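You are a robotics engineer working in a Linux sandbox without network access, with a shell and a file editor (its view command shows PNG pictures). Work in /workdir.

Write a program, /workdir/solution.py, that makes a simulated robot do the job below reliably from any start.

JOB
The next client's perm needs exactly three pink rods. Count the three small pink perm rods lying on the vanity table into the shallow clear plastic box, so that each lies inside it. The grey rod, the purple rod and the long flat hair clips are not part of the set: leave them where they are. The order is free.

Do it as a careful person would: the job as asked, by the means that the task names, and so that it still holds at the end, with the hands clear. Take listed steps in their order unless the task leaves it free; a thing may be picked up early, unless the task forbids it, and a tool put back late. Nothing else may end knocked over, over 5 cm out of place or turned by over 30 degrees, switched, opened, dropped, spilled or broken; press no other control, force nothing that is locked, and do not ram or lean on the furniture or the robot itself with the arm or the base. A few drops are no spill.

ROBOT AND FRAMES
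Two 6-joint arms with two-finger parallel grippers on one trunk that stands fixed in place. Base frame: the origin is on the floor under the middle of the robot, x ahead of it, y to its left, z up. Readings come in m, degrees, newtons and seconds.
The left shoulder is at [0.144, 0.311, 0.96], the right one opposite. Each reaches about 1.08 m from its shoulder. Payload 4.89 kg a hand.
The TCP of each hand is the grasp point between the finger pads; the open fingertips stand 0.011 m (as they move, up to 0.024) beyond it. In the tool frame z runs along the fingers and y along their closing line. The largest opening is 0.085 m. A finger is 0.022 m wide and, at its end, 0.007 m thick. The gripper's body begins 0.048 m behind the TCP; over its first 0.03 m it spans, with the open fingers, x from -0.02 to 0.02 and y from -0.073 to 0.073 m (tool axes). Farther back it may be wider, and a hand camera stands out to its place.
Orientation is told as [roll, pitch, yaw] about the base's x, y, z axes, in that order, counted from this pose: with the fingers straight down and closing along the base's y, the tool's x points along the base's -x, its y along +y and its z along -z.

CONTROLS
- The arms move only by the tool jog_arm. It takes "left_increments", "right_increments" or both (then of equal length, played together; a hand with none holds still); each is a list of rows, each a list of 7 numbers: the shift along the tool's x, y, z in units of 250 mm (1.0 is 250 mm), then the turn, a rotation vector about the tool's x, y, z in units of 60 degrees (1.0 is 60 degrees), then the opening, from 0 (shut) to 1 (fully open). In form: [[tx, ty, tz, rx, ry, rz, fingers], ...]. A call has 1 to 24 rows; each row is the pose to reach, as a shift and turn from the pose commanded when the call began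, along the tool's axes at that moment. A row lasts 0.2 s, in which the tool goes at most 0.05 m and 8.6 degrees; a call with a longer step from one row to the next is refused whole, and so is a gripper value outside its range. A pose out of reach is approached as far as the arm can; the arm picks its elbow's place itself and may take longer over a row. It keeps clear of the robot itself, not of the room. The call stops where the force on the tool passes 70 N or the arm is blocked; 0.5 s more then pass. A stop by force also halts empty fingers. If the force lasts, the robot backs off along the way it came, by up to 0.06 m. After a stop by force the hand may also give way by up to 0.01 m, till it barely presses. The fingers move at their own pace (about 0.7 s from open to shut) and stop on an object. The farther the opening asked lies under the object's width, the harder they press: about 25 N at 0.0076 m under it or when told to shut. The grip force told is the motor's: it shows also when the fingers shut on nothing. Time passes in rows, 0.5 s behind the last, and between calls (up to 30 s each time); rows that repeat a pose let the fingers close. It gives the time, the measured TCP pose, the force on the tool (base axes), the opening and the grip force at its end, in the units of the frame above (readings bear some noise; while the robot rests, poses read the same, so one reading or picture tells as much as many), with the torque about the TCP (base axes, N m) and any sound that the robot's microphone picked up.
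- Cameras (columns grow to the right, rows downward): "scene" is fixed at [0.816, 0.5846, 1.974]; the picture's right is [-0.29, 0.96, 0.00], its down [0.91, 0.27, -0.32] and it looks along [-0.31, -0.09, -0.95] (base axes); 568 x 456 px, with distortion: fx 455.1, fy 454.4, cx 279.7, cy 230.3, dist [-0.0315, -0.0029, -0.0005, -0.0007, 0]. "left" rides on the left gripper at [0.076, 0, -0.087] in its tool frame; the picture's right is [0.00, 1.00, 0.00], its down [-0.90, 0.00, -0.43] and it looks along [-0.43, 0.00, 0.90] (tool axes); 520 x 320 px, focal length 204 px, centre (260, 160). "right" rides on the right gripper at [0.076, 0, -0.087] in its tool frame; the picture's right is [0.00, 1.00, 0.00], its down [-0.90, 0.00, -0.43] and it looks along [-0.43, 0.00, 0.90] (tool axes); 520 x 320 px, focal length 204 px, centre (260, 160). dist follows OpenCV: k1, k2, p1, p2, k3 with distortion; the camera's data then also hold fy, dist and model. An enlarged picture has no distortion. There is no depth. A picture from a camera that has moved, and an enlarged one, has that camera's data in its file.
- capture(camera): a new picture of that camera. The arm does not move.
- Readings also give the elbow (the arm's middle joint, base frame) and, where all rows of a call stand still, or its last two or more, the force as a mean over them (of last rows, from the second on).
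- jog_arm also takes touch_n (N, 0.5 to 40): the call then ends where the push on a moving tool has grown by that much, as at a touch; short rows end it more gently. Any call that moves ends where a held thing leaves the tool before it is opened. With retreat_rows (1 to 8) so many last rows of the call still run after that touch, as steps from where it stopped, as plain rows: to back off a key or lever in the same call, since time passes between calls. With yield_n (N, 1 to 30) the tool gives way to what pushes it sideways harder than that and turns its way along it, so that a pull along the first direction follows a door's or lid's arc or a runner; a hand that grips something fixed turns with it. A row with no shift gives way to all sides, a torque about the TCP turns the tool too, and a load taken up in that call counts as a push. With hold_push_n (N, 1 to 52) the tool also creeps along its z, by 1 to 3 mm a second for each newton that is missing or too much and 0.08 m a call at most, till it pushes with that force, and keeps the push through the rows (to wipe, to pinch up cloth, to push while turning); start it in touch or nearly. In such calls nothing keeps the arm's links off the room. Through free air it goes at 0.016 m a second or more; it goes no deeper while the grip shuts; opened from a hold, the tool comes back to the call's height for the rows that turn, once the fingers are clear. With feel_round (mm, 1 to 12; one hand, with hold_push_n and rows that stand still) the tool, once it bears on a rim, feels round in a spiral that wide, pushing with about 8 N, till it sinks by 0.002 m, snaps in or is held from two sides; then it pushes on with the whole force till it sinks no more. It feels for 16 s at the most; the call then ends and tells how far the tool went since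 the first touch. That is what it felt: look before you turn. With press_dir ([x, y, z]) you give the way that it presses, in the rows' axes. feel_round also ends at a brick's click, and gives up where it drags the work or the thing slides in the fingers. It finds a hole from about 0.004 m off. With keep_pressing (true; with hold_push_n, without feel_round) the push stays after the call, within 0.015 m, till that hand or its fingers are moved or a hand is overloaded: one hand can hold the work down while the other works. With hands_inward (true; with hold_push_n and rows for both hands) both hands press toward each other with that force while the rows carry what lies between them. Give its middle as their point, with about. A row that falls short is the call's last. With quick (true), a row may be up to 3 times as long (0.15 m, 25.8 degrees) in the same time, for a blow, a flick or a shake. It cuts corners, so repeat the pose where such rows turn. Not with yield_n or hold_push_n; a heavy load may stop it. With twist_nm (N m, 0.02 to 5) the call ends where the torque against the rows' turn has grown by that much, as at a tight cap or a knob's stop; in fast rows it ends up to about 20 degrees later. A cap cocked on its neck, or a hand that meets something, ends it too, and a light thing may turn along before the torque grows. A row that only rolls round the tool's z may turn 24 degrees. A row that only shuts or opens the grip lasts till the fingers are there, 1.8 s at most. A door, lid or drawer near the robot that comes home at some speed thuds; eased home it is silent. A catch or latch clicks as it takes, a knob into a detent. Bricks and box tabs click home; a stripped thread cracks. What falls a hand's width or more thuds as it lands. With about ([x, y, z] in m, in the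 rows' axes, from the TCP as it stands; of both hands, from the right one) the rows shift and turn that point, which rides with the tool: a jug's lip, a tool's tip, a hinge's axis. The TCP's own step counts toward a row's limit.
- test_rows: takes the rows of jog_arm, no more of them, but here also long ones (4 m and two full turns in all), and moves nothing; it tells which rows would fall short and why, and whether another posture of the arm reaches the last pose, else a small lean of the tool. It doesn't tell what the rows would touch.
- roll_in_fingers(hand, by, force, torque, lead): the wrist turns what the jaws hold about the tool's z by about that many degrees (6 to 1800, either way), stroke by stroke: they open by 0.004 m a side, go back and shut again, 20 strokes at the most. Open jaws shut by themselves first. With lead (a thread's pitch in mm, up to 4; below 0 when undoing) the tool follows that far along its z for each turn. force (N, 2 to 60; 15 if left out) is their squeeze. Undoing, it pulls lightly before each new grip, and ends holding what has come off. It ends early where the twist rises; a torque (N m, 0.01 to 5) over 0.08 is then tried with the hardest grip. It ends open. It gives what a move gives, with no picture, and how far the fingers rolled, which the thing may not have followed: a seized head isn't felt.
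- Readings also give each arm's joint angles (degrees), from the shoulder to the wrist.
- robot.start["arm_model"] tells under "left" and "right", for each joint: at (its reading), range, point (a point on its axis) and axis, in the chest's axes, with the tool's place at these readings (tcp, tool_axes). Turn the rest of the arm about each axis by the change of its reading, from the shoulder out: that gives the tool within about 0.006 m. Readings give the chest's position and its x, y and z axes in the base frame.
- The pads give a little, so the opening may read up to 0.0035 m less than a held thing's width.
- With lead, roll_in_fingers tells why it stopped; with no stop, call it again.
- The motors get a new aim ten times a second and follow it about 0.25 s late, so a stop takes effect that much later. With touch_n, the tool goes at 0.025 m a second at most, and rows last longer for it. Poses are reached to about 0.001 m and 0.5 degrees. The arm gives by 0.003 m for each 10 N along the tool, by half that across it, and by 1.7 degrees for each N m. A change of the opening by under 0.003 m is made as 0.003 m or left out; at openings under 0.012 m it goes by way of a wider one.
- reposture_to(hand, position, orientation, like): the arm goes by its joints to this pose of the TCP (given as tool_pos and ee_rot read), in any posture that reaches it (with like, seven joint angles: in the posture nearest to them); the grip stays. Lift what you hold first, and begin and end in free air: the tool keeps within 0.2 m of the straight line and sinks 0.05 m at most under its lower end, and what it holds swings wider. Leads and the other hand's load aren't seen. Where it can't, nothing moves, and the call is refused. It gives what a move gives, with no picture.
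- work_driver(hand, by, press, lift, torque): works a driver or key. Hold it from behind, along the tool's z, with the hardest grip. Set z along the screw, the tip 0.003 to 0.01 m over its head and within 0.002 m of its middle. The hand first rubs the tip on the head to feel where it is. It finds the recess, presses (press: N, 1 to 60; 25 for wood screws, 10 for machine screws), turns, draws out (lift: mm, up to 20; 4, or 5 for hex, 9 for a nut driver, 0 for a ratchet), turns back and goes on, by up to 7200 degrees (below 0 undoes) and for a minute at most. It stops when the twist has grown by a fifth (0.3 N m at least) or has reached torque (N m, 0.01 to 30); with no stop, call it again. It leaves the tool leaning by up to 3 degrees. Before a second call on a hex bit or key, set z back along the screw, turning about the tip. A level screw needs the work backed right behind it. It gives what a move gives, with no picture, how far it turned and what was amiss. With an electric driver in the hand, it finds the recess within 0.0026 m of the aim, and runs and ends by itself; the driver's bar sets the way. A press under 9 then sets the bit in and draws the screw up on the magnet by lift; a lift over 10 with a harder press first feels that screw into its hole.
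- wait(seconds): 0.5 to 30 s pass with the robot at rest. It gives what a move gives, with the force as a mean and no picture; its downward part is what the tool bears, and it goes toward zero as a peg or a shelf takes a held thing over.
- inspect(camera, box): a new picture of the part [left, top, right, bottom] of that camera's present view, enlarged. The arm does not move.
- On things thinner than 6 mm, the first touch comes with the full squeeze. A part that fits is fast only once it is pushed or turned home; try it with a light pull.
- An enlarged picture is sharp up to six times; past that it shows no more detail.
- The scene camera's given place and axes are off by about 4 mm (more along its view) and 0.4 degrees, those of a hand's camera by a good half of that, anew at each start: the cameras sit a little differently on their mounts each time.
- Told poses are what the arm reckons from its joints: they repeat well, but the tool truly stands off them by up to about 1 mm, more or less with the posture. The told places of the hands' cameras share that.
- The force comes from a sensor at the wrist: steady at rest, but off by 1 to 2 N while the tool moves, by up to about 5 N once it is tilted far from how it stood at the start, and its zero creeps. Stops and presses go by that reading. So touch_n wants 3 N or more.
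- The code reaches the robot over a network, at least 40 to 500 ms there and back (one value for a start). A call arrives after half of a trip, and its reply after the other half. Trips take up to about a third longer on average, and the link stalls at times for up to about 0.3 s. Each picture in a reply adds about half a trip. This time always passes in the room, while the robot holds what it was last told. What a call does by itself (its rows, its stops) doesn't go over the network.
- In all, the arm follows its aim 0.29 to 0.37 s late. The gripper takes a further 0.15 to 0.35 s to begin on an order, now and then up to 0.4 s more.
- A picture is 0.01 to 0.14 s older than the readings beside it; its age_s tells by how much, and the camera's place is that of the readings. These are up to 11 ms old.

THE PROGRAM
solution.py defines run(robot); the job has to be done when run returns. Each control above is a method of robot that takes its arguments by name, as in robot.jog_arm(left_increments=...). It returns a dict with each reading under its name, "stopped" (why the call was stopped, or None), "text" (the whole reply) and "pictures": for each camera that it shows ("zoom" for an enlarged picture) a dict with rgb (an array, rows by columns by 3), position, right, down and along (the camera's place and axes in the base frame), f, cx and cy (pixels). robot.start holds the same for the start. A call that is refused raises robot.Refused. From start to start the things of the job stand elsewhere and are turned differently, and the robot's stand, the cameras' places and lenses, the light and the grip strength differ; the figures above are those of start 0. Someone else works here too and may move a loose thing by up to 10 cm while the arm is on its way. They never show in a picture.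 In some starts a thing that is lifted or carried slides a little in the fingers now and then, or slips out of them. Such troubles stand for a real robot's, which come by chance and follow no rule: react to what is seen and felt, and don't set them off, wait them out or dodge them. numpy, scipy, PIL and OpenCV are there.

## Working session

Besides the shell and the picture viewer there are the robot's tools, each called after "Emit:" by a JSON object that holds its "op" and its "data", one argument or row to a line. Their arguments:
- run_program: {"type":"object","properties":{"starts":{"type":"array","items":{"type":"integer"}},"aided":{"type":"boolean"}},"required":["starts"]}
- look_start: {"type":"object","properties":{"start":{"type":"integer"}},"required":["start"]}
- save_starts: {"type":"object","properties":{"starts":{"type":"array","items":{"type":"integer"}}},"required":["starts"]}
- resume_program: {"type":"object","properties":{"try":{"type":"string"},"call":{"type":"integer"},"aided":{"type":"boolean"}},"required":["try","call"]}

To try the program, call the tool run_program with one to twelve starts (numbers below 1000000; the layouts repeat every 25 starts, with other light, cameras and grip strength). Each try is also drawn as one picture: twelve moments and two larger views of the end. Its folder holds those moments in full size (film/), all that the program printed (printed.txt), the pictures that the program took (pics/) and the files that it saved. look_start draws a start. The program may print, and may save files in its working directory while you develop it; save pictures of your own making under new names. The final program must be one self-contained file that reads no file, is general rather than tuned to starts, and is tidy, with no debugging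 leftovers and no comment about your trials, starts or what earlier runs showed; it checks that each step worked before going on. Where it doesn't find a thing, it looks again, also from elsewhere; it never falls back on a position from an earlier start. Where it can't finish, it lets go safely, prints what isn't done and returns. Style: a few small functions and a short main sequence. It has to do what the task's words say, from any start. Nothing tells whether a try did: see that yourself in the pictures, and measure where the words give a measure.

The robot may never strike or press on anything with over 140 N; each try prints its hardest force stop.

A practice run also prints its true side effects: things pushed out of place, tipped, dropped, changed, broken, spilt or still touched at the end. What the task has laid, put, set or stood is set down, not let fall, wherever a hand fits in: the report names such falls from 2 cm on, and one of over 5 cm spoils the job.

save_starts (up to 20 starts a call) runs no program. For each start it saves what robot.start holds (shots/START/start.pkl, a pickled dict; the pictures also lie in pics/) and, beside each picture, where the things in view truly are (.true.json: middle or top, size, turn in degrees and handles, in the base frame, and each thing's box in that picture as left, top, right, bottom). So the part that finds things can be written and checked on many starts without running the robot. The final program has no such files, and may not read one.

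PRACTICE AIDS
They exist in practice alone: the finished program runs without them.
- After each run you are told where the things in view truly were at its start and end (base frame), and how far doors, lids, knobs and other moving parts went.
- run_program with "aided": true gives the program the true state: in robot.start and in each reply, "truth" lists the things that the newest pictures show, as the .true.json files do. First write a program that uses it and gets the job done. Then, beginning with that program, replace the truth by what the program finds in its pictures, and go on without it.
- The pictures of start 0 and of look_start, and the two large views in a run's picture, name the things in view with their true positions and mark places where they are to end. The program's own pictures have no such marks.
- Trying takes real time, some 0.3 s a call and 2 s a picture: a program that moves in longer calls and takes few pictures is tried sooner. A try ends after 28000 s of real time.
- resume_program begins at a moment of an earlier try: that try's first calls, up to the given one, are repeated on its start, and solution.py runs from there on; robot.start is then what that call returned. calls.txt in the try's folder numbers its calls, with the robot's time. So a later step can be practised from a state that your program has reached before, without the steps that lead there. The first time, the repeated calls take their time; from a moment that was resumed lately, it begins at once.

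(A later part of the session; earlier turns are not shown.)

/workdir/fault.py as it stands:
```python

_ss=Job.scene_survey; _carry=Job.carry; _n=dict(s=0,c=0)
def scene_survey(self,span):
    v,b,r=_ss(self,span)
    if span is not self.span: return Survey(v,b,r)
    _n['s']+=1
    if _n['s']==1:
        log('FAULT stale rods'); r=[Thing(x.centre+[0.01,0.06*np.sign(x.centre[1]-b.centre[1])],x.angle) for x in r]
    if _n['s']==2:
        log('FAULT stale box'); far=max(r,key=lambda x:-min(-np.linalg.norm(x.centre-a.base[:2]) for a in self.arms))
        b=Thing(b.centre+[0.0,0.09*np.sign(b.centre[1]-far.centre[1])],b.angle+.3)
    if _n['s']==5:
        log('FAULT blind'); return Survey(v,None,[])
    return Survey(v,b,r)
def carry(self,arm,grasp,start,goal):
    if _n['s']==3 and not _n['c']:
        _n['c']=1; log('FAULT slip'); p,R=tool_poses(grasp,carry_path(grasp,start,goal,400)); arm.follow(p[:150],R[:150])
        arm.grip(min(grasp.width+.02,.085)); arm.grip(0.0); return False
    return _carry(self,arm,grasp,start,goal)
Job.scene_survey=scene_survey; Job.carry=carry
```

View /workdir/pics/t.png

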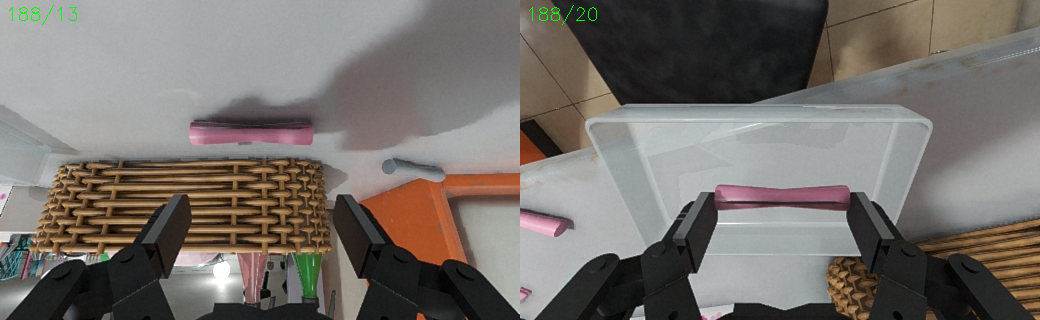

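```bash
cd /workdir && cat main.py dev.py fault.py > solution.py && python3 -c "import solution"
```

```text
(no output)
```

Emit:
{"op": "run_program", "data": {
  "starts": [176,178,190]
}}

```text
start 176: the program ran to its end; ended at 231 s after 137 calls; force stops 0; side effects: none; picture: runs/015_start176/film.png
truly, at the start (base frame, m): perm rod middle [0.577, 0.703, 0.828], turned -124.0 degrees; clear box middle [0.58, 0.567, 0.837], turned 0.0 degrees; perm rod middle [0.628, 0.407, 0.828], turned -174.0 degrees; perm rod middle [0.586, 0.339, 0.828], turned -14.0 degrees; perm rod middle [0.586, 0.894, 0.828], turned 45.0 degrees; perm rod middle [0.586, 1.08, 0.828], turned -64.0 degrees; pleated face mask middle [0.691, -0.049, 1.143], turned -83.0 degrees; sectioning clip lever middle [0.7, 0.09, 0.832], turned to -0.0 degrees (shut 0.0, open 30.0); sectioning clip middle [0.7, 0.09, 0.821], turned -115.0 degrees; sectioning clip lever middle [0.67, 0.16, 0.832], turned to -0.0 degrees (shut 0.0, open 30.0); sectioning clip middle [0.67, 0.16, 0.821], turned -70.0 degrees; right glass cabinet door middle [0.722, -0.196, 1.282], turned to 7.0 degrees (shut 0.0, open 100.0); lattice table bin middle [0.825, 0.065, 0.915], turned -90.0 degrees; make-up brush middle [0.823, 0.168, 0.909], turned -64.0 degrees; powder compact lid middle [0.802, -0.085, 0.85], turned to -0.0 degrees (shut 0.0, open 115.0); powder compact middle [0.802, -0.085, 0.841], turned -90.0 degrees
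truly, at the end (base frame, m): perm rod middle [0.563, 0.573, 0.831], turned 178.0 degrees; clear box middle [0.58, 0.568, 0.837], turned 0.0 degrees; perm rod middle [0.532, 0.547, 0.831], turned 149.0 degrees; perm rod middle [0.641, 0.559, 0.831], turned 90.0 degrees; perm rod middle [0.586, 0.894, 0.828], turned 45.0 degrees; perm rod middle [0.586, 1.08, 0.828], turned -64.0 degrees
truly, parts that move: sectioning clip lever turns from 0 (shut) to 30 (open) degrees: -0 at the start, -0 to -0 on the way, -0 at the end; sectioning clip lever turns from 0 (shut) to 30 (open) degrees: -0 at the start, -0 to -0 on the way, -0 at the end; right glass cabinet door turns from 0 (shut) to 100 (open) degrees: 7 at the start, 7 to 7 on the way, 7 at the end; powder compact lid turns from 0 (shut) to 115 (open) degrees: -0 at the start, -0 to -0 on the way, -0 at the end; rose water spray trigger turns from 0 (shut) to 22 (open) degrees: -0 at the start, -0 to -0 on the way, -0 at the end; aloe water spray trigger turns from 0 (shut) to 22 (open) degrees: -0 at the start, -0 to -0 on the way, -0 at the end; sectioning clip lever turns from 0 (shut) to 30 (open) degrees: -0 at the start, -0 to -0 on the way, -0 at the end; left glass cabinet door turns from 0 (shut) to 100 (open) degrees: 0 at the start, 0 to 0 on the way, 0 at the end
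Done: three pink rods lie in the box.

start 178: the program ran to its end; ended at 243 s after 150 calls; force stops 0; side effects: none; picture: runs/015_start178/film.png
truly, at the start (base frame, m): perm rod middle [0.96, 0.106, 0.828], turned 11.0 degrees; clear box middle [0.827, -0.068, 0.837], turned 127.0 degrees; perm rod middle [0.817, -0.231, 0.828], turned -128.0 degrees; perm rod middle [0.653, -0.201, 0.828], turned 110.0 degrees; perm rod middle [1.18, 0.218, 0.828], turned 25.0 degrees; perm rod middle [1.141, 0.284, 0.828], turned 38.0 degrees; pleated face mask middle [0.525, -0.523, 1.143], turned -128.0 degrees; sectioning clip lever middle [0.657, -0.361, 0.832], turned to -0.0 degrees (shut 0.0, open 30.0); sectioning clip middle [0.658, -0.361, 0.821], turned -115.0 degrees; sectioning clip lever middle [0.629, -0.431, 0.832], turned to -0.0 degrees (shut 0.0, open 30.0); sectioning clip middle [0.629, -0.431, 0.821], turned -160.0 degrees; make-up brush middle [0.772, -0.463, 0.909], turned -109.0 degrees; lattice table bin middle [0.7, -0.537, 0.915], turned -135.0 degrees; comb middle [0.801, -0.469, 0.914], turned 66.0 degrees; right glass cabinet door middle [0.443, -0.649, 1.282], turned to 7.0 degrees (shut 0.0, open 100.0); lattice brush pot middle [0.785, -0.467, 0.878], turned -135.0 degrees
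truly, at the end (base frame, m): perm rod middle [0.826, -0.048, 0.831], turned -52.0 degrees; clear box middle [0.829, -0.067, 0.837], turned 129.0 degrees; perm rod middle [0.864, -0.118, 0.831], turned 37.0 degrees; perm rod middle [0.796, -0.066, 0.831], turned -36.0 degrees; perm rod middle [1.18, 0.218, 0.828], turned 25.0 degrees; perm rod middle [1.141, 0.284, 0.828], turned 38.0 degrees; pleated face mask middle [0.525, -0.523, 1.143], turned -128.0 degrees; right glass cabinet door middle [0.443, -0.649, 1.282], turned to 7.0 degrees (shut 0.0, open 100.0); sectioning clip lever middle [0.629, -0.431, 0.832], turned to -0.0 degrees (shut 0.0, open 30.0); sectioning clip middle [0.629, -0.431, 0.821], turned -160.0 degrees; sectioning clip lever middle [0.657, -0.361, 0.832], turned to -0.0 degrees (shut 0.0, open 30.0); sectioning clip middle [0.658, -0.361, 0.821], turned -115.0 degrees
truly, parts that move: sectioning clip lever turns from 0 (shut) to 30 (open) degrees: -0 at the start, -0 to -0 on the way, -0 at the end; sectioning clip lever turns from 0 (shut) to 30 (open) degrees: -0 at the start, -0 to -0 on the way, -0 at the end; right glass cabinet door turns from 0 (shut) to 100 (open) degrees: 7 at the start, 7 to 7 on the way, 7 at the end; rose water spray trigger turns from 0 (shut) to 22 (open) degrees: -0 at the start, -0 to -0 on the way, -0 at the end; aloe water spray trigger turns from 0 (shut) to 22 (open) degrees: -0 at the start, -0 to -0 on the way, -0 at the end; sectioning clip lever turns from 0 (shut) to 30 (open) degrees: -0 at the start, -0 to -0 on the way, -0 at the end; powder compact lid turns from 0 (shut) to 115 (open) degrees: -0 at the start, -0 to -0 on the way, -0 at the end; reclining chair leg rest turns from 0 (shut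) to 44 (open) degrees: -0 at the start, -0 to -0 on the way, -0 at the end
Done: three pink rods lie in the box.

start 190: the program ran to its end; ended at 225 s after 131 calls; force stops 0; side effects: none; picture: runs/015_start190/film.png
truly, at the start (base frame, m): perm rod middle [0.993, 0.179, 0.828], turned 59.0 degrees; clear box middle [0.856, -0.039, 0.837], turned 76.0 degrees; perm rod middle [0.75, -0.284, 0.828], turned -38.0 degrees; perm rod middle [0.707, -0.349, 0.828], turned 177.0 degrees; perm rod middle [1.216, 0.248, 0.828], turned 21.0 degrees; perm rod middle [1.29, 0.319, 0.828], turned -149.0 degrees; pleated face mask middle [0.489, -0.558, 1.143], turned -128.0 degrees; sectioning clip lever middle [0.622, -0.396, 0.832], turned to -0.0 degrees (shut 0.0, open 30.0); sectioning clip middle [0.622, -0.396, 0.821], turned -115.0 degrees; sectioning clip lever middle [0.594, -0.467, 0.832], turned to -0.0 degrees (shut 0.0, open 30.0); sectioning clip middle [0.594, -0.466, 0.821], turned -160.0 degrees; make-up brush middle [0.737, -0.498, 0.909], turned -109.0 degrees; lattice table bin middle [0.665, -0.572, 0.915], turned -135.0 degrees; right glass cabinet door middle [0.408, -0.684, 1.282], turned to 7.0 degrees (shut 0.0, open 100.0); comb middle [0.766, -0.504, 0.914], turned 66.0 degrees; lattice brush pot middle [0.75, -0.502, 0.878], turned -135.0 degrees
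truly, at the end (base frame, m): perm rod middle [0.831, -0.034, 0.831], turned 75.0 degrees; clear box middle [0.856, -0.039, 0.837], turned 76.0 degrees; perm rod middle [0.87, -0.057, 0.831], turned 75.0 degrees; perm rod middle [0.867, 0.015, 0.831], turned -179.0 degrees; perm rod middle [1.216, 0.248, 0.828], turned 21.0 degrees; perm rod middle [1.29, 0.319, 0.828], turned -149.0 degrees; pleated face mask middle [0.489, -0.558, 1.143], turned -128.0 degrees; right glass cabinet door middle [0.408, -0.684, 1.282], turned to 7.0 degrees (shut 0.0, open 100.0); sectioning clip lever middle [0.594, -0.467, 0.832], turned to -0.0 degrees (shut 0.0, open 30.0); sectioning clip lever middle [0.622, -0.396, 0.832], turned to -0.0 degrees (shut 0.0, open 30.0); sectioning clip middle [0.594, -0.466, 0.821], turned -160.0 degrees; sectioning clip middle [0.622, -0.396, 0.821], turned -115.0 degrees
truly, parts that move: sectioning clip lever turns from 0 (shut) to 30 (open) degrees: -0 at the start, -0 to -0 on the way, -0 at the end; sectioning clip lever turns from 0 (shut) to 30 (open) degrees: -0 at the start, -0 to -0 on the way, -0 at the end; right glass cabinet door turns from 0 (shut) to 100 (open) degrees: 7 at the start, 7 to 7 on the way, 7 at the end; aloe water spray trigger turns from 0 (shut) to 22 (open) degrees: -0 at the start, -0 to -0 on the way, -0 at the end; rose water spray trigger turns from 0 (shut) to 22 (open) degrees: -0 at the start, -0 to -0 on the way, -0 at the end; sectioning clip lever turns from 0 (shut) to 30 (open) degrees: -0 at the start, -0 to -0 on the way, -0 at the end; powder compact lid turns from 0 (shut) to 115 (open) degrees: -0 at the start, -0 to -0 on the way, -0 at the end
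Done: three pink rods lie in the box.
```

```bash
cd /workdir && for s in 176 178 190; do echo == $s; grep -v " survey \| span " runs/015_start$s/log.txt | cut -c1-135; done
```

```text
== 176
[9] FAULT stale rods
[9] plan (0.075,0.761,56) left skew/lean/roll [8.0 8.0 0.0] 0.014 8.296
[12] rod not where it was (0.075,0.761,56) [(0.071,0.710,56)]
[14] rod not where it was (0.075,0.761,56) [(0.072,0.710,56)]
[22] FAULT stale box
[22] plan (0.064,0.701,57) left skew/lean/roll [0.0 0.0 0.0] 0.014 0.6296
[31] grasp left err [-0.0 -0.1 0.4] open 0.0136 [0.3 0.6 0.7] seen (0.072,0.712,58)
[33] spot [30.0 13.0] [0.0 0.0]
[34] box (0.074,0.487,18) None 0.2462
[37] scene box (0.076,0.576,0) 0.3183 [(0.081,0.351,-13) (0.123,0.418,6)]
[38] spot [-15.0 0.0] [0.0 0.0]
[39] box (0.076,0.576,0) (0.074,0.572,0) 0.3198
[40] down [0.4 0.3 0.0] None 0.0136 [-0.1 0.2 2.4]
[50] plan (0.115,0.407,6) left skew/lean/roll [0.0 0.0 0.0] 0.014 1.03
[59] grasp left err [-0.0 0.1 -0.3] open 0.0136 [-0.2 0.3 1.2] seen (0.128,0.412,6)
[60] FAULT slip
[63] carry ended None 0
[71] plan (0.073,0.340,-14) left skew/lean/roll [0.0 0.0 0.0] 0.014 1.245
[80] grasp left err [0.6 0.5 0.4] open 0.0136 [0.0 0.4 0.1] seen (0.085,0.342,-14)
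[82] spot [60.0 -0.0] [-90.0 8.0]
[83] box (0.078,0.568,0) (0.076,0.573,0) 0.3068
[84] down [-0.1 -0.1 -0.4] None 0.0136 [0.0 1.1 0.8]
[94] FAULT blind
[96] close look [-278.7 321.3] None []
[98] close look [-80.7 519.3] None [(0.085,0.437,44)]
[100] close look [117.3 717.3] (0.074,0.569,0) [(0.061,0.572,1) (0.088,0.440,44)]
[102] close look [330.3 930.3] (0.074,0.569,0) [(0.061,0.572,0) (0.086,0.442,44)]
[104] close look [528.3 1128.3] (0.074,0.569,0) [(0.086,0.442,44) (0.060,0.570,-1)]
[106] close look [726.3 1326.3] (0.074,0.569,0) [(0.086,0.442,44) (0.060,0.570,-1)]
[108] close look [924.3 1524.3] (0.074,0.569,0) [(0.086,0.442,44) (0.060,0.570,-1)]
[110] plan (0.086,0.442,44) left skew/lean/roll [0.0 0.0 0.0] 0.014 0.8874
[119] grasp left err [-0.9 0.2 0.3] open 0.016 [0.4 0.6 0.4] seen (0.089,0.444,44)
[121] spot [60.0 -0.0] [90.0 8.0]
[122] box (0.077,0.572,0) (0.076,0.573,0) 0.3022
[123] STOP jog_arm stopped in row 3 (left hand): the force on the tool changed 
[123] down [0.1 -0.1 13.4] stopped in row 3 (left hand): the force on the tool changed  0.016 [0.2 1.7 1.9]
[125] spot [-45.0 -26.0] [-30.0 16.0]
[126] box (0.076,0.573,0) (0.072,0.570,0) 0.3002
[127] STOP jog_arm stopped in row 4 (left hand): the force on the tool changed 
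[127] down [-0.1 0.8 5.4] stopped in row 4 (left hand): the force on the tool changed  0.016 [0.0 0.0 -0.2]
== 178
[9] FAULT stale rods
[9] plan (0.058,0.811,56) left skew/lean/roll [0.0 27.8 -7.0] 0.014 14.62
[12] rod not where it was (0.058,0.811,56) []
[14] rod not where it was (0.058,0.811,56) []
[22] FAULT stale box
[22] plan (0.048,0.751,56) left skew/lean/roll [0.0 16.5 -7.0] 0.014 2.207
[31] grasp left err [-0.6 0.4 0.5] open 0.014 [0.7 -0.4 0.8] seen (0.043,0.755,56)
[33] spot [-0.0 -13.0] [0.0 8.0]
[34] box (0.071,0.448,9) None 0.2498
[37] scene box (0.071,0.537,-8) 0.503 [(0.181,0.415,-83)]
[38] spot [15.0 0.0] [-0.0 0.0]
[39] box (0.071,0.537,-8) (0.070,0.537,-8) 0.3373
[40] STOP jog_arm stopped in row 4 (left hand): the force on the tool changed 
[40] down [0.3 0.1 1.8] stopped in row 4 (left hand): the force on the tool changed  0.0137 [0.4 -0.2 1.2]
[50] plan (0.186,0.411,-83) right skew/lean/roll [48.0 15.0 0.0] 0.014 26.71
[66] grasp right err [-0.4 0.5 -0.4] open 0.014 [0.4 -0.2 -0.5] seen (0.181,0.411,-82)
[67] FAULT slip
[70] carry ended None 0
[78] plan (0.168,0.436,5) right skew/lean/roll [-40.0 0.0 0.0] 0.014 15.89
[93] grasp right err [-0.0 0.2 0.7] open 0.016 [0.3 -0.3 3.4] seen (0.164,0.439,5)
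[95] spot [-60.0 -0.0] [-90.0 8.0]
[96] box (0.073,0.537,-8) (0.070,0.540,-6) 0.3291
[97] down [0.1 -0.1 0.2] None 0.0152 [0.6 -0.4 -0.2]
[107] FAULT blind
[109] close look [312.7 912.7] (0.067,0.541,-6) [(0.057,0.544,-7)]
[111] close look [510.7 1110.7] (0.067,0.541,-6) [(0.057,0.544,-7)]
[114] close look [-498.8 101.2] (0.067,0.541,-6) [(0.057,0.544,-7)]
[116] close look [-300.8 299.2] (0.067,0.541,-6) [(0.057,0.544,-7)]
[118] close look [-102.8 497.2] (0.067,0.541,-6) [(0.057,0.544,-7) (0.044,0.322,-25)]
[120] close look [99.7 699.7] (0.067,0.541,-6) [(0.044,0.318,-25) (0.059,0.548,-7)]
[121] plan (0.044,0.318,-25) right skew/lean/roll [0.0 0.0 0.0] 0.014 3.215
[130] grasp right err [-0.5 -0.0 -0.4] open 0.0137 [0.3 -0.3 0.2] seen (0.039,0.322,-25)
[132] spot [-60.0 0.0] [-60.0 -8.0]
[133] box (0.062,0.544,-6) (0.070,0.537,-6) 0.2537
[134] spot [-60.0 0.0] [-75.0 -8.0]
[135] box (0.070,0.537,-6) (0.070,0.540,-6) 0.3146
[136] STOP jog_arm stopped in row 3 (right hand): the force on the tool changed
[136] down [0.1 0.5 12.3] stopped in row 3 (right hand): the force on the tool changed 0.0137 [-0.4 -0.4 0.7]
[138] spot [15.0 26.0] [15.0 -16.0]
[139] box (0.070,0.540,-6) (0.068,0.541,-6) 0.2931
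[140] down [0.5 0.3 -0.5] None 0.0137 [0.9 -0.5 -0.1]
== 190
[9] FAULT stale rods
[9] plan (0.036,0.900,-76) left skew/lean/roll [0.0 32.0 -32.0] 0.08 11.92
[12] rod not where it was (0.036,0.900,-76) [(0.020,0.829,-74)]
[14] rod not where it was (0.036,0.900,-76) [(0.020,0.830,-75)]
[22] FAULT stale box
[22] plan (0.026,0.840,-76) left skew/lean/roll [0.0 21.0 -21.0] 0.08 6.202
[29] grasp left err [0.0 0.2 -0.4] open 0.08 [-0.3 -1.7 1.0] seen (0.020,0.830,-75)
[31] spot [15.0 26.0] [0.0 16.0]
[32] box (0.076,0.486,-42) None 0.1384
[35] scene box (0.074,0.575,-60) 0.3292 [(0.175,0.324,7)]
[36] spot [0.0 13.0] [0.0 16.0]
[37] box (0.074,0.575,-60) (0.075,0.578,-59) 0.2893
[38] down [0.5 -0.3 0.1] None 0.08 [0.1 -0.7 -0.2]
[48] plan (0.182,0.333,7) right skew/lean/roll [16.0 0.0 0.0] 0.014 4.334
[59] grasp right err [0.4 -0.4 -0.4] open 0.0139 [-0.3 0.0 0.4] seen (0.180,0.333,8)
[60] FAULT slip
[63] carry ended None 0
[71] plan (0.092,0.359,63) right skew/lean/roll [0.0 0.0 0.0] 0.014 1.149
[80] grasp right err [-0.1 -0.1 0.1] open 0.0161 [-0.3 0.3 0.6] seen (0.091,0.360,64)
[82] spot [-15.0 -13.0] [0.0 0.0]
[83] box (0.082,0.586,-60) (0.081,0.581,-59) 0.1648
[84] STOP jog_arm stopped in row 4 (right hand): the force on the tool changed
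[84] down [0.1 0.2 0.0] stopped in row 4 (right hand): the force on the tool changed 0.0161 [-0.5 0.5 0.9]
[94] FAULT blind
[96] close look [395.9 995.9] None []
[98] close look [593.9 1193.9] None []
[101] close look [-396.1 203.9] None []
[103] close look [-198.1 401.9] None []
[105] close look [-0.1 599.9] None [(0.195,0.260,37)]
[107] close look [197.9 797.9] (0.077,0.580,-59) [(0.195,0.260,37) (0.059,0.567,-59) (0.103,0.579,-60)]
[108] plan (0.195,0.260,37) right skew/lean/roll [0.0 16.5 7.0] 0.014 19.62
[117] grasp right err [0.1 -0.2 0.2] open 0.0139 [0.4 0.3 0.9] seen (0.198,0.259,42)
[119] spot [60.0 -0.0] [-75.0 -16.0]
[120] box (0.080,0.579,-59) (0.078,0.581,-59) 0.2998
[121] down [-0.1 0.4 0.6] None 0.0139 [0.4 0.3 1.4]
```

```bash
cd /workdir && ls && wc -l main.py && sed -n 1,330p main.py
```

```text
bdata.pkl
bdata.py
bprof.py
btest.py
btune.py
bview.py
core.py
dbg.py
dev.py
edge.py
edge2.py
estat.py
exp.py
fault.py
g.py
gx.py
kstat.py
lay.py
ls1.out
lstat.py
main.py
main_bars.py
main_v12.py
main_v14.py
mont.py
mos.py
part2.py
pics
prof.py
rdata.py
rec.py
rim.py
rstat.py
rt.out
rt1.out
rtest.py
runs
shots
solution.py
solution_run011.py
start0
stest.py
sumlog.sh
tbox.py
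tile.py
tobs.py
tp0.out
tper.py
tplan.py
wide.py
919 main.py
"""Count the three pink perm rods into the clear box.

Each round: survey the table with the scene camera, plan a grasp and a spot in the box,
check both from close by with the hand's camera, and move one rod. The last survey is
the proof that three rods lie in the box.

Places are in the table's frame: the origin lies on the front edge of the top, x runs
toward the mirror, y along the edge and z up. Units are metres and radians.
"""
from collections import namedtuple
from contextlib import suppress
from copy import copy
from itertools import product

import cv2
import numpy as np
from scipy.spatial.transform import Rotation

RODS_WANTED = 3
MAX_ROUNDS = 14

TABLE_HEIGHT = 0.82
CABINET_DEPTH = 0.16        # the cabinets at the table's ends, with their doors, begin here
CLUTTER_DEPTH = 0.225       # boxes, pots and bottles line the back of the table from here on
LANE_DEPTH = 0.08           # rods travel along this line, clear of the edge and the clutter
ROD_LENGTH, ROD_RADIUS, CLIP_LENGTH = 0.08, 0.007, 0.098
BOX_HALF, BOX_HEIGHT, BOX_FLOOR = np.array([0.098, 0.058]), 0.035, 0.003

ARM_REACH, FULL_OPENING = 1.12, 0.085
TIP_GAP = 0.0015            # kept between the fingertips and what is under them
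HOVER = 0.046               # height of fingertips and carried rod over the table
MIN_SLACK = 0.003           # the arm is never stretched to within this of its full reach
MAX_ROLL = np.radians(171)
MAX_COST = 150              # a plan that costs more runs into something

CELL, BOX_CELL = 0.0015, 0.002     # cell sizes of the views from above and of the box's search
DEPTHS = np.arange(-0.15, 0.32, CELL)
HALF_ROD_CELLS = ROD_LENGTH * ROD_RADIUS / CELL ** 2
UP = np.array([0.0, 0.0, 1.0])
DOWN = np.diag([-1.0, 1.0, -1.0])

Thing = namedtuple("Thing", "centre angle")
Frame = namedtuple("Frame", "origin axes")
Grasp = namedtuple("Grasp", "skew roll max_roll turn offset width opening cost")
Survey = namedtuple("Survey", "view box rods")


# ---------------------------------------------------------------- geometry

def unit(v):
    return v / np.linalg.norm(v, axis=-1, keepdims=True)


def dot(a, b):
    return (a * b).sum(-1)


def spin(axis, angle):
    """Rotation matrices about the x, y or z axis, for an array of angles."""
    vectors = np.multiply.outer(angle, np.eye(3)["xyz".index(axis)])
    return Rotation.from_rotvec(vectors.reshape(-1, 3)).as_matrix().reshape(vectors.shape + (3,))


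def line_angle(angle):
    """An angle between two undirected lines, brought into -90 to 90 degrees."""
    return (angle + np.pi / 2) % np.pi - np.pi / 2


def to_local(thing, points):
    return (points - thing.centre) @ spin("z", thing.angle)[:2, :2]


def from_local(thing, points):
    return thing.centre + points @ spin("z", thing.angle)[:2, :2].T


def covers(thing, half, points):
    return (abs(to_local(thing, points)) < half).all(-1)


def square_grid(cells, size):
    steps = np.arange(-cells, cells + 1) * size
    return np.dstack(np.meshgrid(steps, steps, indexing="ij"))


def outline(thing, half):
    return from_local(thing, np.array([[1, 1], [1, -1], [-1, -1], [-1, 1]]) * half)


def apart(a, b):
    return np.linalg.norm(a.centre - b.centre)


def shifted(survey, shift):
    """A survey moved as a whole, to take out the scene camera's error."""
    view = copy(survey.view)
    view.xy = view.xy + shift
    box, *rods = (thing and Thing(thing.centre + shift, thing.angle) for thing in [survey.box, *survey.rods])
    return Survey(view, box, rods)


def displacement(box, other):
    """How far the corners of a box have gone."""
    return apart(box, other) + abs(line_angle(box.angle - other.angle)) * BOX_HALF[0]


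def merged(known, new):
    """Two lists of rods as one, in which each new rod replaces its twin among the known."""
    for rod in new:
        twin = min(known, key=lambda other: apart(other, rod), default=None)
        known = [other for other in known if other is not twin or apart(twin, rod) > 0.025]
    return known + new


def lies_in(box, rod):
    ends = to_local(box, outline(rod, [ROD_LENGTH / 2, 0]))
    return (abs(ends) < BOX_HALF + 0.002).all() and (abs(ends.mean(0)) < BOX_HALF - 0.003).all()


# ---------------------------------------------------------------- pictures

def project(picture, points):
    rays = points - picture["position"]
    depth = np.maximum(rays @ picture["along"], 1e-3)
    x, y = rays @ picture["right"] / depth, rays @ picture["down"] / depth
    k1, k2, p1, p2, k3 = picture.get("dist", np.zeros(5))
    r = np.minimum(x * x + y * y, 2.0)
    gain = 1 + r * (k1 + r * (k2 + r * k3))
    u = x * gain + 2 * p1 * x * y + p2 * (r + 2 * x * x)
    v = y * gain + 2 * p2 * x * y + p1 * (r + 2 * y * y)
    return np.stack([picture["f"] * u + picture["cx"],
                     picture.get("fy", picture["f"]) * v + picture["cy"]], -1)


def sample(picture, points):
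    """The colours seen at a grid of points; NaN where the picture does not show them."""
    pixels = project(picture, points).astype(np.float32) - 0.5
    return cv2.remap(picture["rgb"].astype(np.float32), pixels[..., 0], pixels[..., 1],
                     cv2.INTER_LINEAR, borderValue=(np.nan,) * 3)


def in_frame(picture, frame):
    axes = {key: picture[key] @ frame.axes for key in ("right", "down", "along")}
    return {**picture, **axes, "position": (picture["position"] - frame.origin) @ frame.axes}


def disc(diameter):
    return cv2.getStructuringElement(cv2.MORPH_ELLIPSE, (int(diameter / CELL) | 1,) * 2)


class View:
    """One camera's pictures redrawn from straight above on a level plane.

    Brightness, redness and blueness are logarithms relative to the bare table, which
    takes out exposure and colour cast.
    """

    def __init__(self, pictures, height, span):
        self.eye = pictures[0]["position"]
        self.xy = np.dstack(np.meshgrid(DEPTHS, np.arange(*span, CELL), indexing="ij"))
        self.x, self.y = self.xy[..., 0], self.xy[..., 1]
        points = np.dstack([self.xy, np.full_like(self.x, height)])
        rgb = np.full(points.shape, np.nan, np.float32)
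        for picture in pictures:
            part = sample(picture, points)
            rgb = np.where(np.isnan(part), rgb, part)
        self.seen = np.pad(~np.isnan(rgb[1:-1, 1:-1, 0]), 1)
        logs = np.log(np.nan_to_num(rgb) + 15)
        strip = logs[self.seen & (self.x > 0.02) & (self.x < CABINET_DEPTH)]
        if len(strip):
            logs -= np.median(strip[strip[:, 2] >= np.percentile(strip[:, 2], 30)], axis=0)
        logs *= self.seen[..., None]
        self.bright = logs.mean(2)
        self.red = cv2.GaussianBlur(logs[..., 0] - logs[..., 1], (0, 0), 0.7)
        self.blue = cv2.GaussianBlur(logs[..., 2] - logs[..., 1], (0, 0), 0.7)
        grey = self.seen & (abs(self.red) < 0.1) & (abs(self.blue) < 0.13) & (self.bright > -0.7)
        labels = cv2.connectedComponents(cv2.morphologyEx(grey.astype(np.uint8), cv2.MORPH_OPEN, disc(0.004)))[1]
        self.bare = grey & np.isin(labels, labels[(labels > 0) & (self.x < CABINET_DEPTH)])
        self.pink = (self.red > 0.1) & (self.blue > -0.02) & (self.blue < 0.85 * self.red)

    def within(self, thing, half):
        return covers(thing, half, self.xy)


# ---------------------------------------------------------------- finding things

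def find_table(picture):
    """The table's frame, from the longest straight step up to a pale grey top, or None."""
    depth, side = np.meshgrid(np.arange(0.15, 1.0, 0.004), np.arange(-1.3, 1.3, 0.015), indexing="ij")

    def best_edge(angle):
        rgb = sample(picture, np.dstack([depth, side, 0 * depth + TABLE_HEIGHT]) @ spin("z", angle).T)
        pale = rgb[..., 2] - np.ptp(rgb, axis=2)
        steps = [pale[k:len(pale) - 34 + k] - pale[:-34] for k in (4, 10, 18, 26, 34)]
        step = np.clip(np.minimum(steps[0], np.median(steps[1:], axis=0)), -20, 60)
        score = np.convolve(np.nansum(step, axis=1), np.ones(3), "same")
        return score.max(), angle, depth[score.argmax() + 2, 0]

    rough = max(map(best_edge, np.radians(np.arange(-90, 90, 1.5))))[1]
    score, angle, distance = max(map(best_edge, rough + np.radians(np.arange(-1.25, 1.3, 0.25))))
    axes = spin("z", angle)
    return Frame(axes @ [distance, 0, TABLE_HEIGHT], axes) if score > 4500 else None


def table_span(view):
    """The table's own stretch: of those between gaps that show floor or wood, the one with most front edge."""
    top, before = (DEPTHS > 0.005) & (DEPTHS < 0.06), DEPTHS < -0.03
    gaps = cv2.blur(np.float32(view.blue[top] < -0.12), (21, 1)).mean(0) > 0.7
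    edge = view.bare[top].mean(0) - view.bare[before].mean(0)
    stretches = np.cumsum(gaps)
    y = view.y[0][stretches == np.bincount(stretches, edge).argmax()]
    return y[0] - 0.03, y[-1] + 0.03


def fit_bar(pink, xy, eye, lengths):
    """The bar of one of these lengths that best explains the pink cells.

    Gives the bar, its half sizes as the camera sees them, and its true length.
    """
    cells = square_grid(44, CELL)
    slant = (xy[pink].mean(0) - eye[:2]) / eye[2]
    fits = []
    for angle, length in product(np.radians(np.arange(0, 180, 4)), lengths):
        along, across = abs(to_local(Thing(0, angle), cells)).transpose(2, 0, 1)
        end = length / 2 + 0.0025 + ROD_RADIUS * abs(slant @ [np.cos(angle), np.sin(angle)])
        core = np.clip(np.minimum(0.004 - across, end - along) / CELL + 0.5, 0, 1)
        flank = (along < end) & (across > 0.01) & (across < 0.015)
        score = cv2.filter2D(np.float32(pink), -1, 2 * core - flank, borderType=cv2.BORDER_CONSTANT) - core.sum()
        fits.append((score.max(), angle, score.argmax(), end, length))
    _, angle, cell, end, length = max(fits)
    bar = Thing(xy.reshape(-1, 2)[cell], angle)
    for _ in range(2):
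        own = xy[pink & covers(bar, [end + 0.004, 0.0105], xy)]
        if len(own) > 20:
            axis = np.linalg.eigh(np.cov(own.T))[1][:, 1]
            bar = Thing(own.mean(0), np.arctan2(axis[1], axis[0]))
    side = ROD_RADIUS + (length == CLIP_LENGTH) * 0.015 * abs(slant @ [-np.sin(angle), np.cos(angle)])
    return bar, np.array([end, side]), length


def find_rods(view, box=None):
    """The pink rods. Pink patches are taken apart into rods and, outside the box, the longer hair clips."""
    _, labels, stats, _ = cv2.connectedComponentsWithStats(np.uint8(view.pink))
    rods = []
    for label in np.flatnonzero(stats[1:, cv2.CC_STAT_AREA] > HALF_ROD_CELLS) + 1:
        left, top, width, height = stats[label, :4]
        crop = np.s_[top:top + height, left:left + width]
        pink, xy = labels[crop] == label, view.xy[crop]
        boxed = box and covers(box, BOX_HALF, xy[pink].mean(0))
        for _ in range(5):
            if pink.sum() < HALF_ROD_CELLS:
                break
            bar, half, length = fit_bar(pink, xy, view.eye, [ROD_LENGTH] if boxed else [ROD_LENGTH, CLIP_LENGTH])
            pink &= ~covers(bar, half + 0.002, xy)
            if length == ROD_LENGTH and looks_like_rod(view, bar, half[0]):
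                rods.append(bar)
    return rods


def looks_like_rod(view, bar, end):
    """Whether the bar is pink throughout and lies, wholly in sight, on the bare table."""
    if not -0.06 < bar.centre[0] < DEPTHS[-1] - 0.05:
        return False
    core = view.within(bar, [end - 0.005, 0.003])
    ring = view.seen & view.within(bar, [end + 0.02, 0.025]) & ~view.within(bar, [end + 0.003, 0.012])
    return (view.seen[view.within(bar, [end + 0.004, 0.0055])].all()
            and view.pink[core].mean() > 0.8 and view.bare[ring].mean() > 0.3
            and np.median(view.bright[core]) > -0.95
            and np.median(view.red[core]) > max(0.14, np.median(view.red[ring & view.bare]) + 0.09))


def bright_lines(bright, valid):
    """How clearly, against the picture's grain, each cell lies on a thin bright line along its row."""
    smooth = cv2.GaussianBlur(bright, (9, 1), 1.2)
    drops = [smooth - np.roll(smooth, step, 0) for step in (-1, 1)]
    grain = 0.0024 + 2 * np.median(np.append(abs(drops[0][valid > 0.9]), 0))
    peak = np.maximum(sum(drops) / 2, 0)
    return (peak / (peak + grain) - 0.22) * valid


def wall_pair(lines, half):
    """How well two opposite walls round each cell match the lines; the weaker one counts more."""
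    across, along = np.rint(half / BOX_CELL).astype(int)
    wall = cv2.blur(lines, (2 * along - 5, 1))
    for share in (0.7, 0.4):
        wall += share * (cv2.dilate(wall, np.ones((3, 1))) - wall)
    pair = np.roll(wall, across, 0), np.roll(wall, -across, 0)
    return 0.375 * sum(pair) + 0.25 * np.minimum(*pair)


def find_box(pictures, span, expected=None):
    """The box whose rim and floor best match thin bright lines in the pictures, or None.

    The expected place is preferred where the choice is open, and takes less evidence.
    """
    views = [View(pictures, height, span) for height in (BOX_HEIGHT, BOX_FLOOR)]
    layers = [np.dstack([view.bright, cv2.erode(np.float32(view.seen & ~view.pink), disc(0.008))]) for view in views]
    cells, inner = square_grid(125, BOX_CELL), np.s_[52:-52, 52:-52]

    def best_fit(window):
        xy = from_local(window, cells)
        source = np.float32((xy - views[0].xy[0, 0]) / CELL)
        scores = np.zeros((2,) + xy.shape[:2], np.float32)
        for layer, half in zip(layers, (BOX_HALF, BOX_HALF - 0.002)):
            bright, valid = cv2.split(cv2.remap(layer, source[..., 1], source[..., 0], cv2.INTER_LINEAR))
            rows, columns = bright_lines(bright, valid), bright_lines(bright.T, valid.T)
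            scores += [(wall_pair(rows, size) + wall_pair(columns, size[::-1]).T) / 4 for size in (half, half[::-1])]
        fits, xy = [], xy[inner]
        for score, angle in zip(scores, (window.angle, window.angle + np.pi / 2)):
            score = np.where((xy[..., 0] > -0.02) & (xy[..., 0] < CLUTTER_DEPTH), score[inner], -1)
            if expected and abs(line_angle(angle - expected.angle)) < 0.06:
                score += 0.035 * np.exp(-(np.linalg.norm(xy - expected.centre, axis=2) / 0.012) ** 4)
            fits.append((score.max(), angle, *xy.reshape(-1, 2)[score.argmax()]))
        return max(fits)

    stations = [np.array([0.09, y]) for y in np.arange(span[0] + 0.17, span[1] - 0.07, 0.19)
                if views[0].seen[abs(views[0].y - y) < 0.1].any()]
    rough = [best_fit(Thing(*window)) for window in product(stations, np.radians(np.arange(0, 90, 2.5)))]
    score, angle, *centre = max((best_fit(Thing(np.array(fit[2:]), fit[1] + step)) for fit in sorted(rough)[-3:]
                                 for step in np.radians([-1.2, -0.4, 0.4, 1.2])), default=(0, 0))
    find_box.score = score
    box = Thing(np.array(centre), angle)
    return box if score > 0.25 or (score > 0.08 and expected and displacement(box, expected) < 0.025) else None


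# ---------------------------------------------------------------- the hand and the arms

def tip_reach(opening):
    """How far the fingertips stand beyond the TCP; they swing forward as they close."""
    return 0.024 - 0.057 + np.sqrt(0.057 ** 2 - (opening / 2 - 0.006) ** 2)
```

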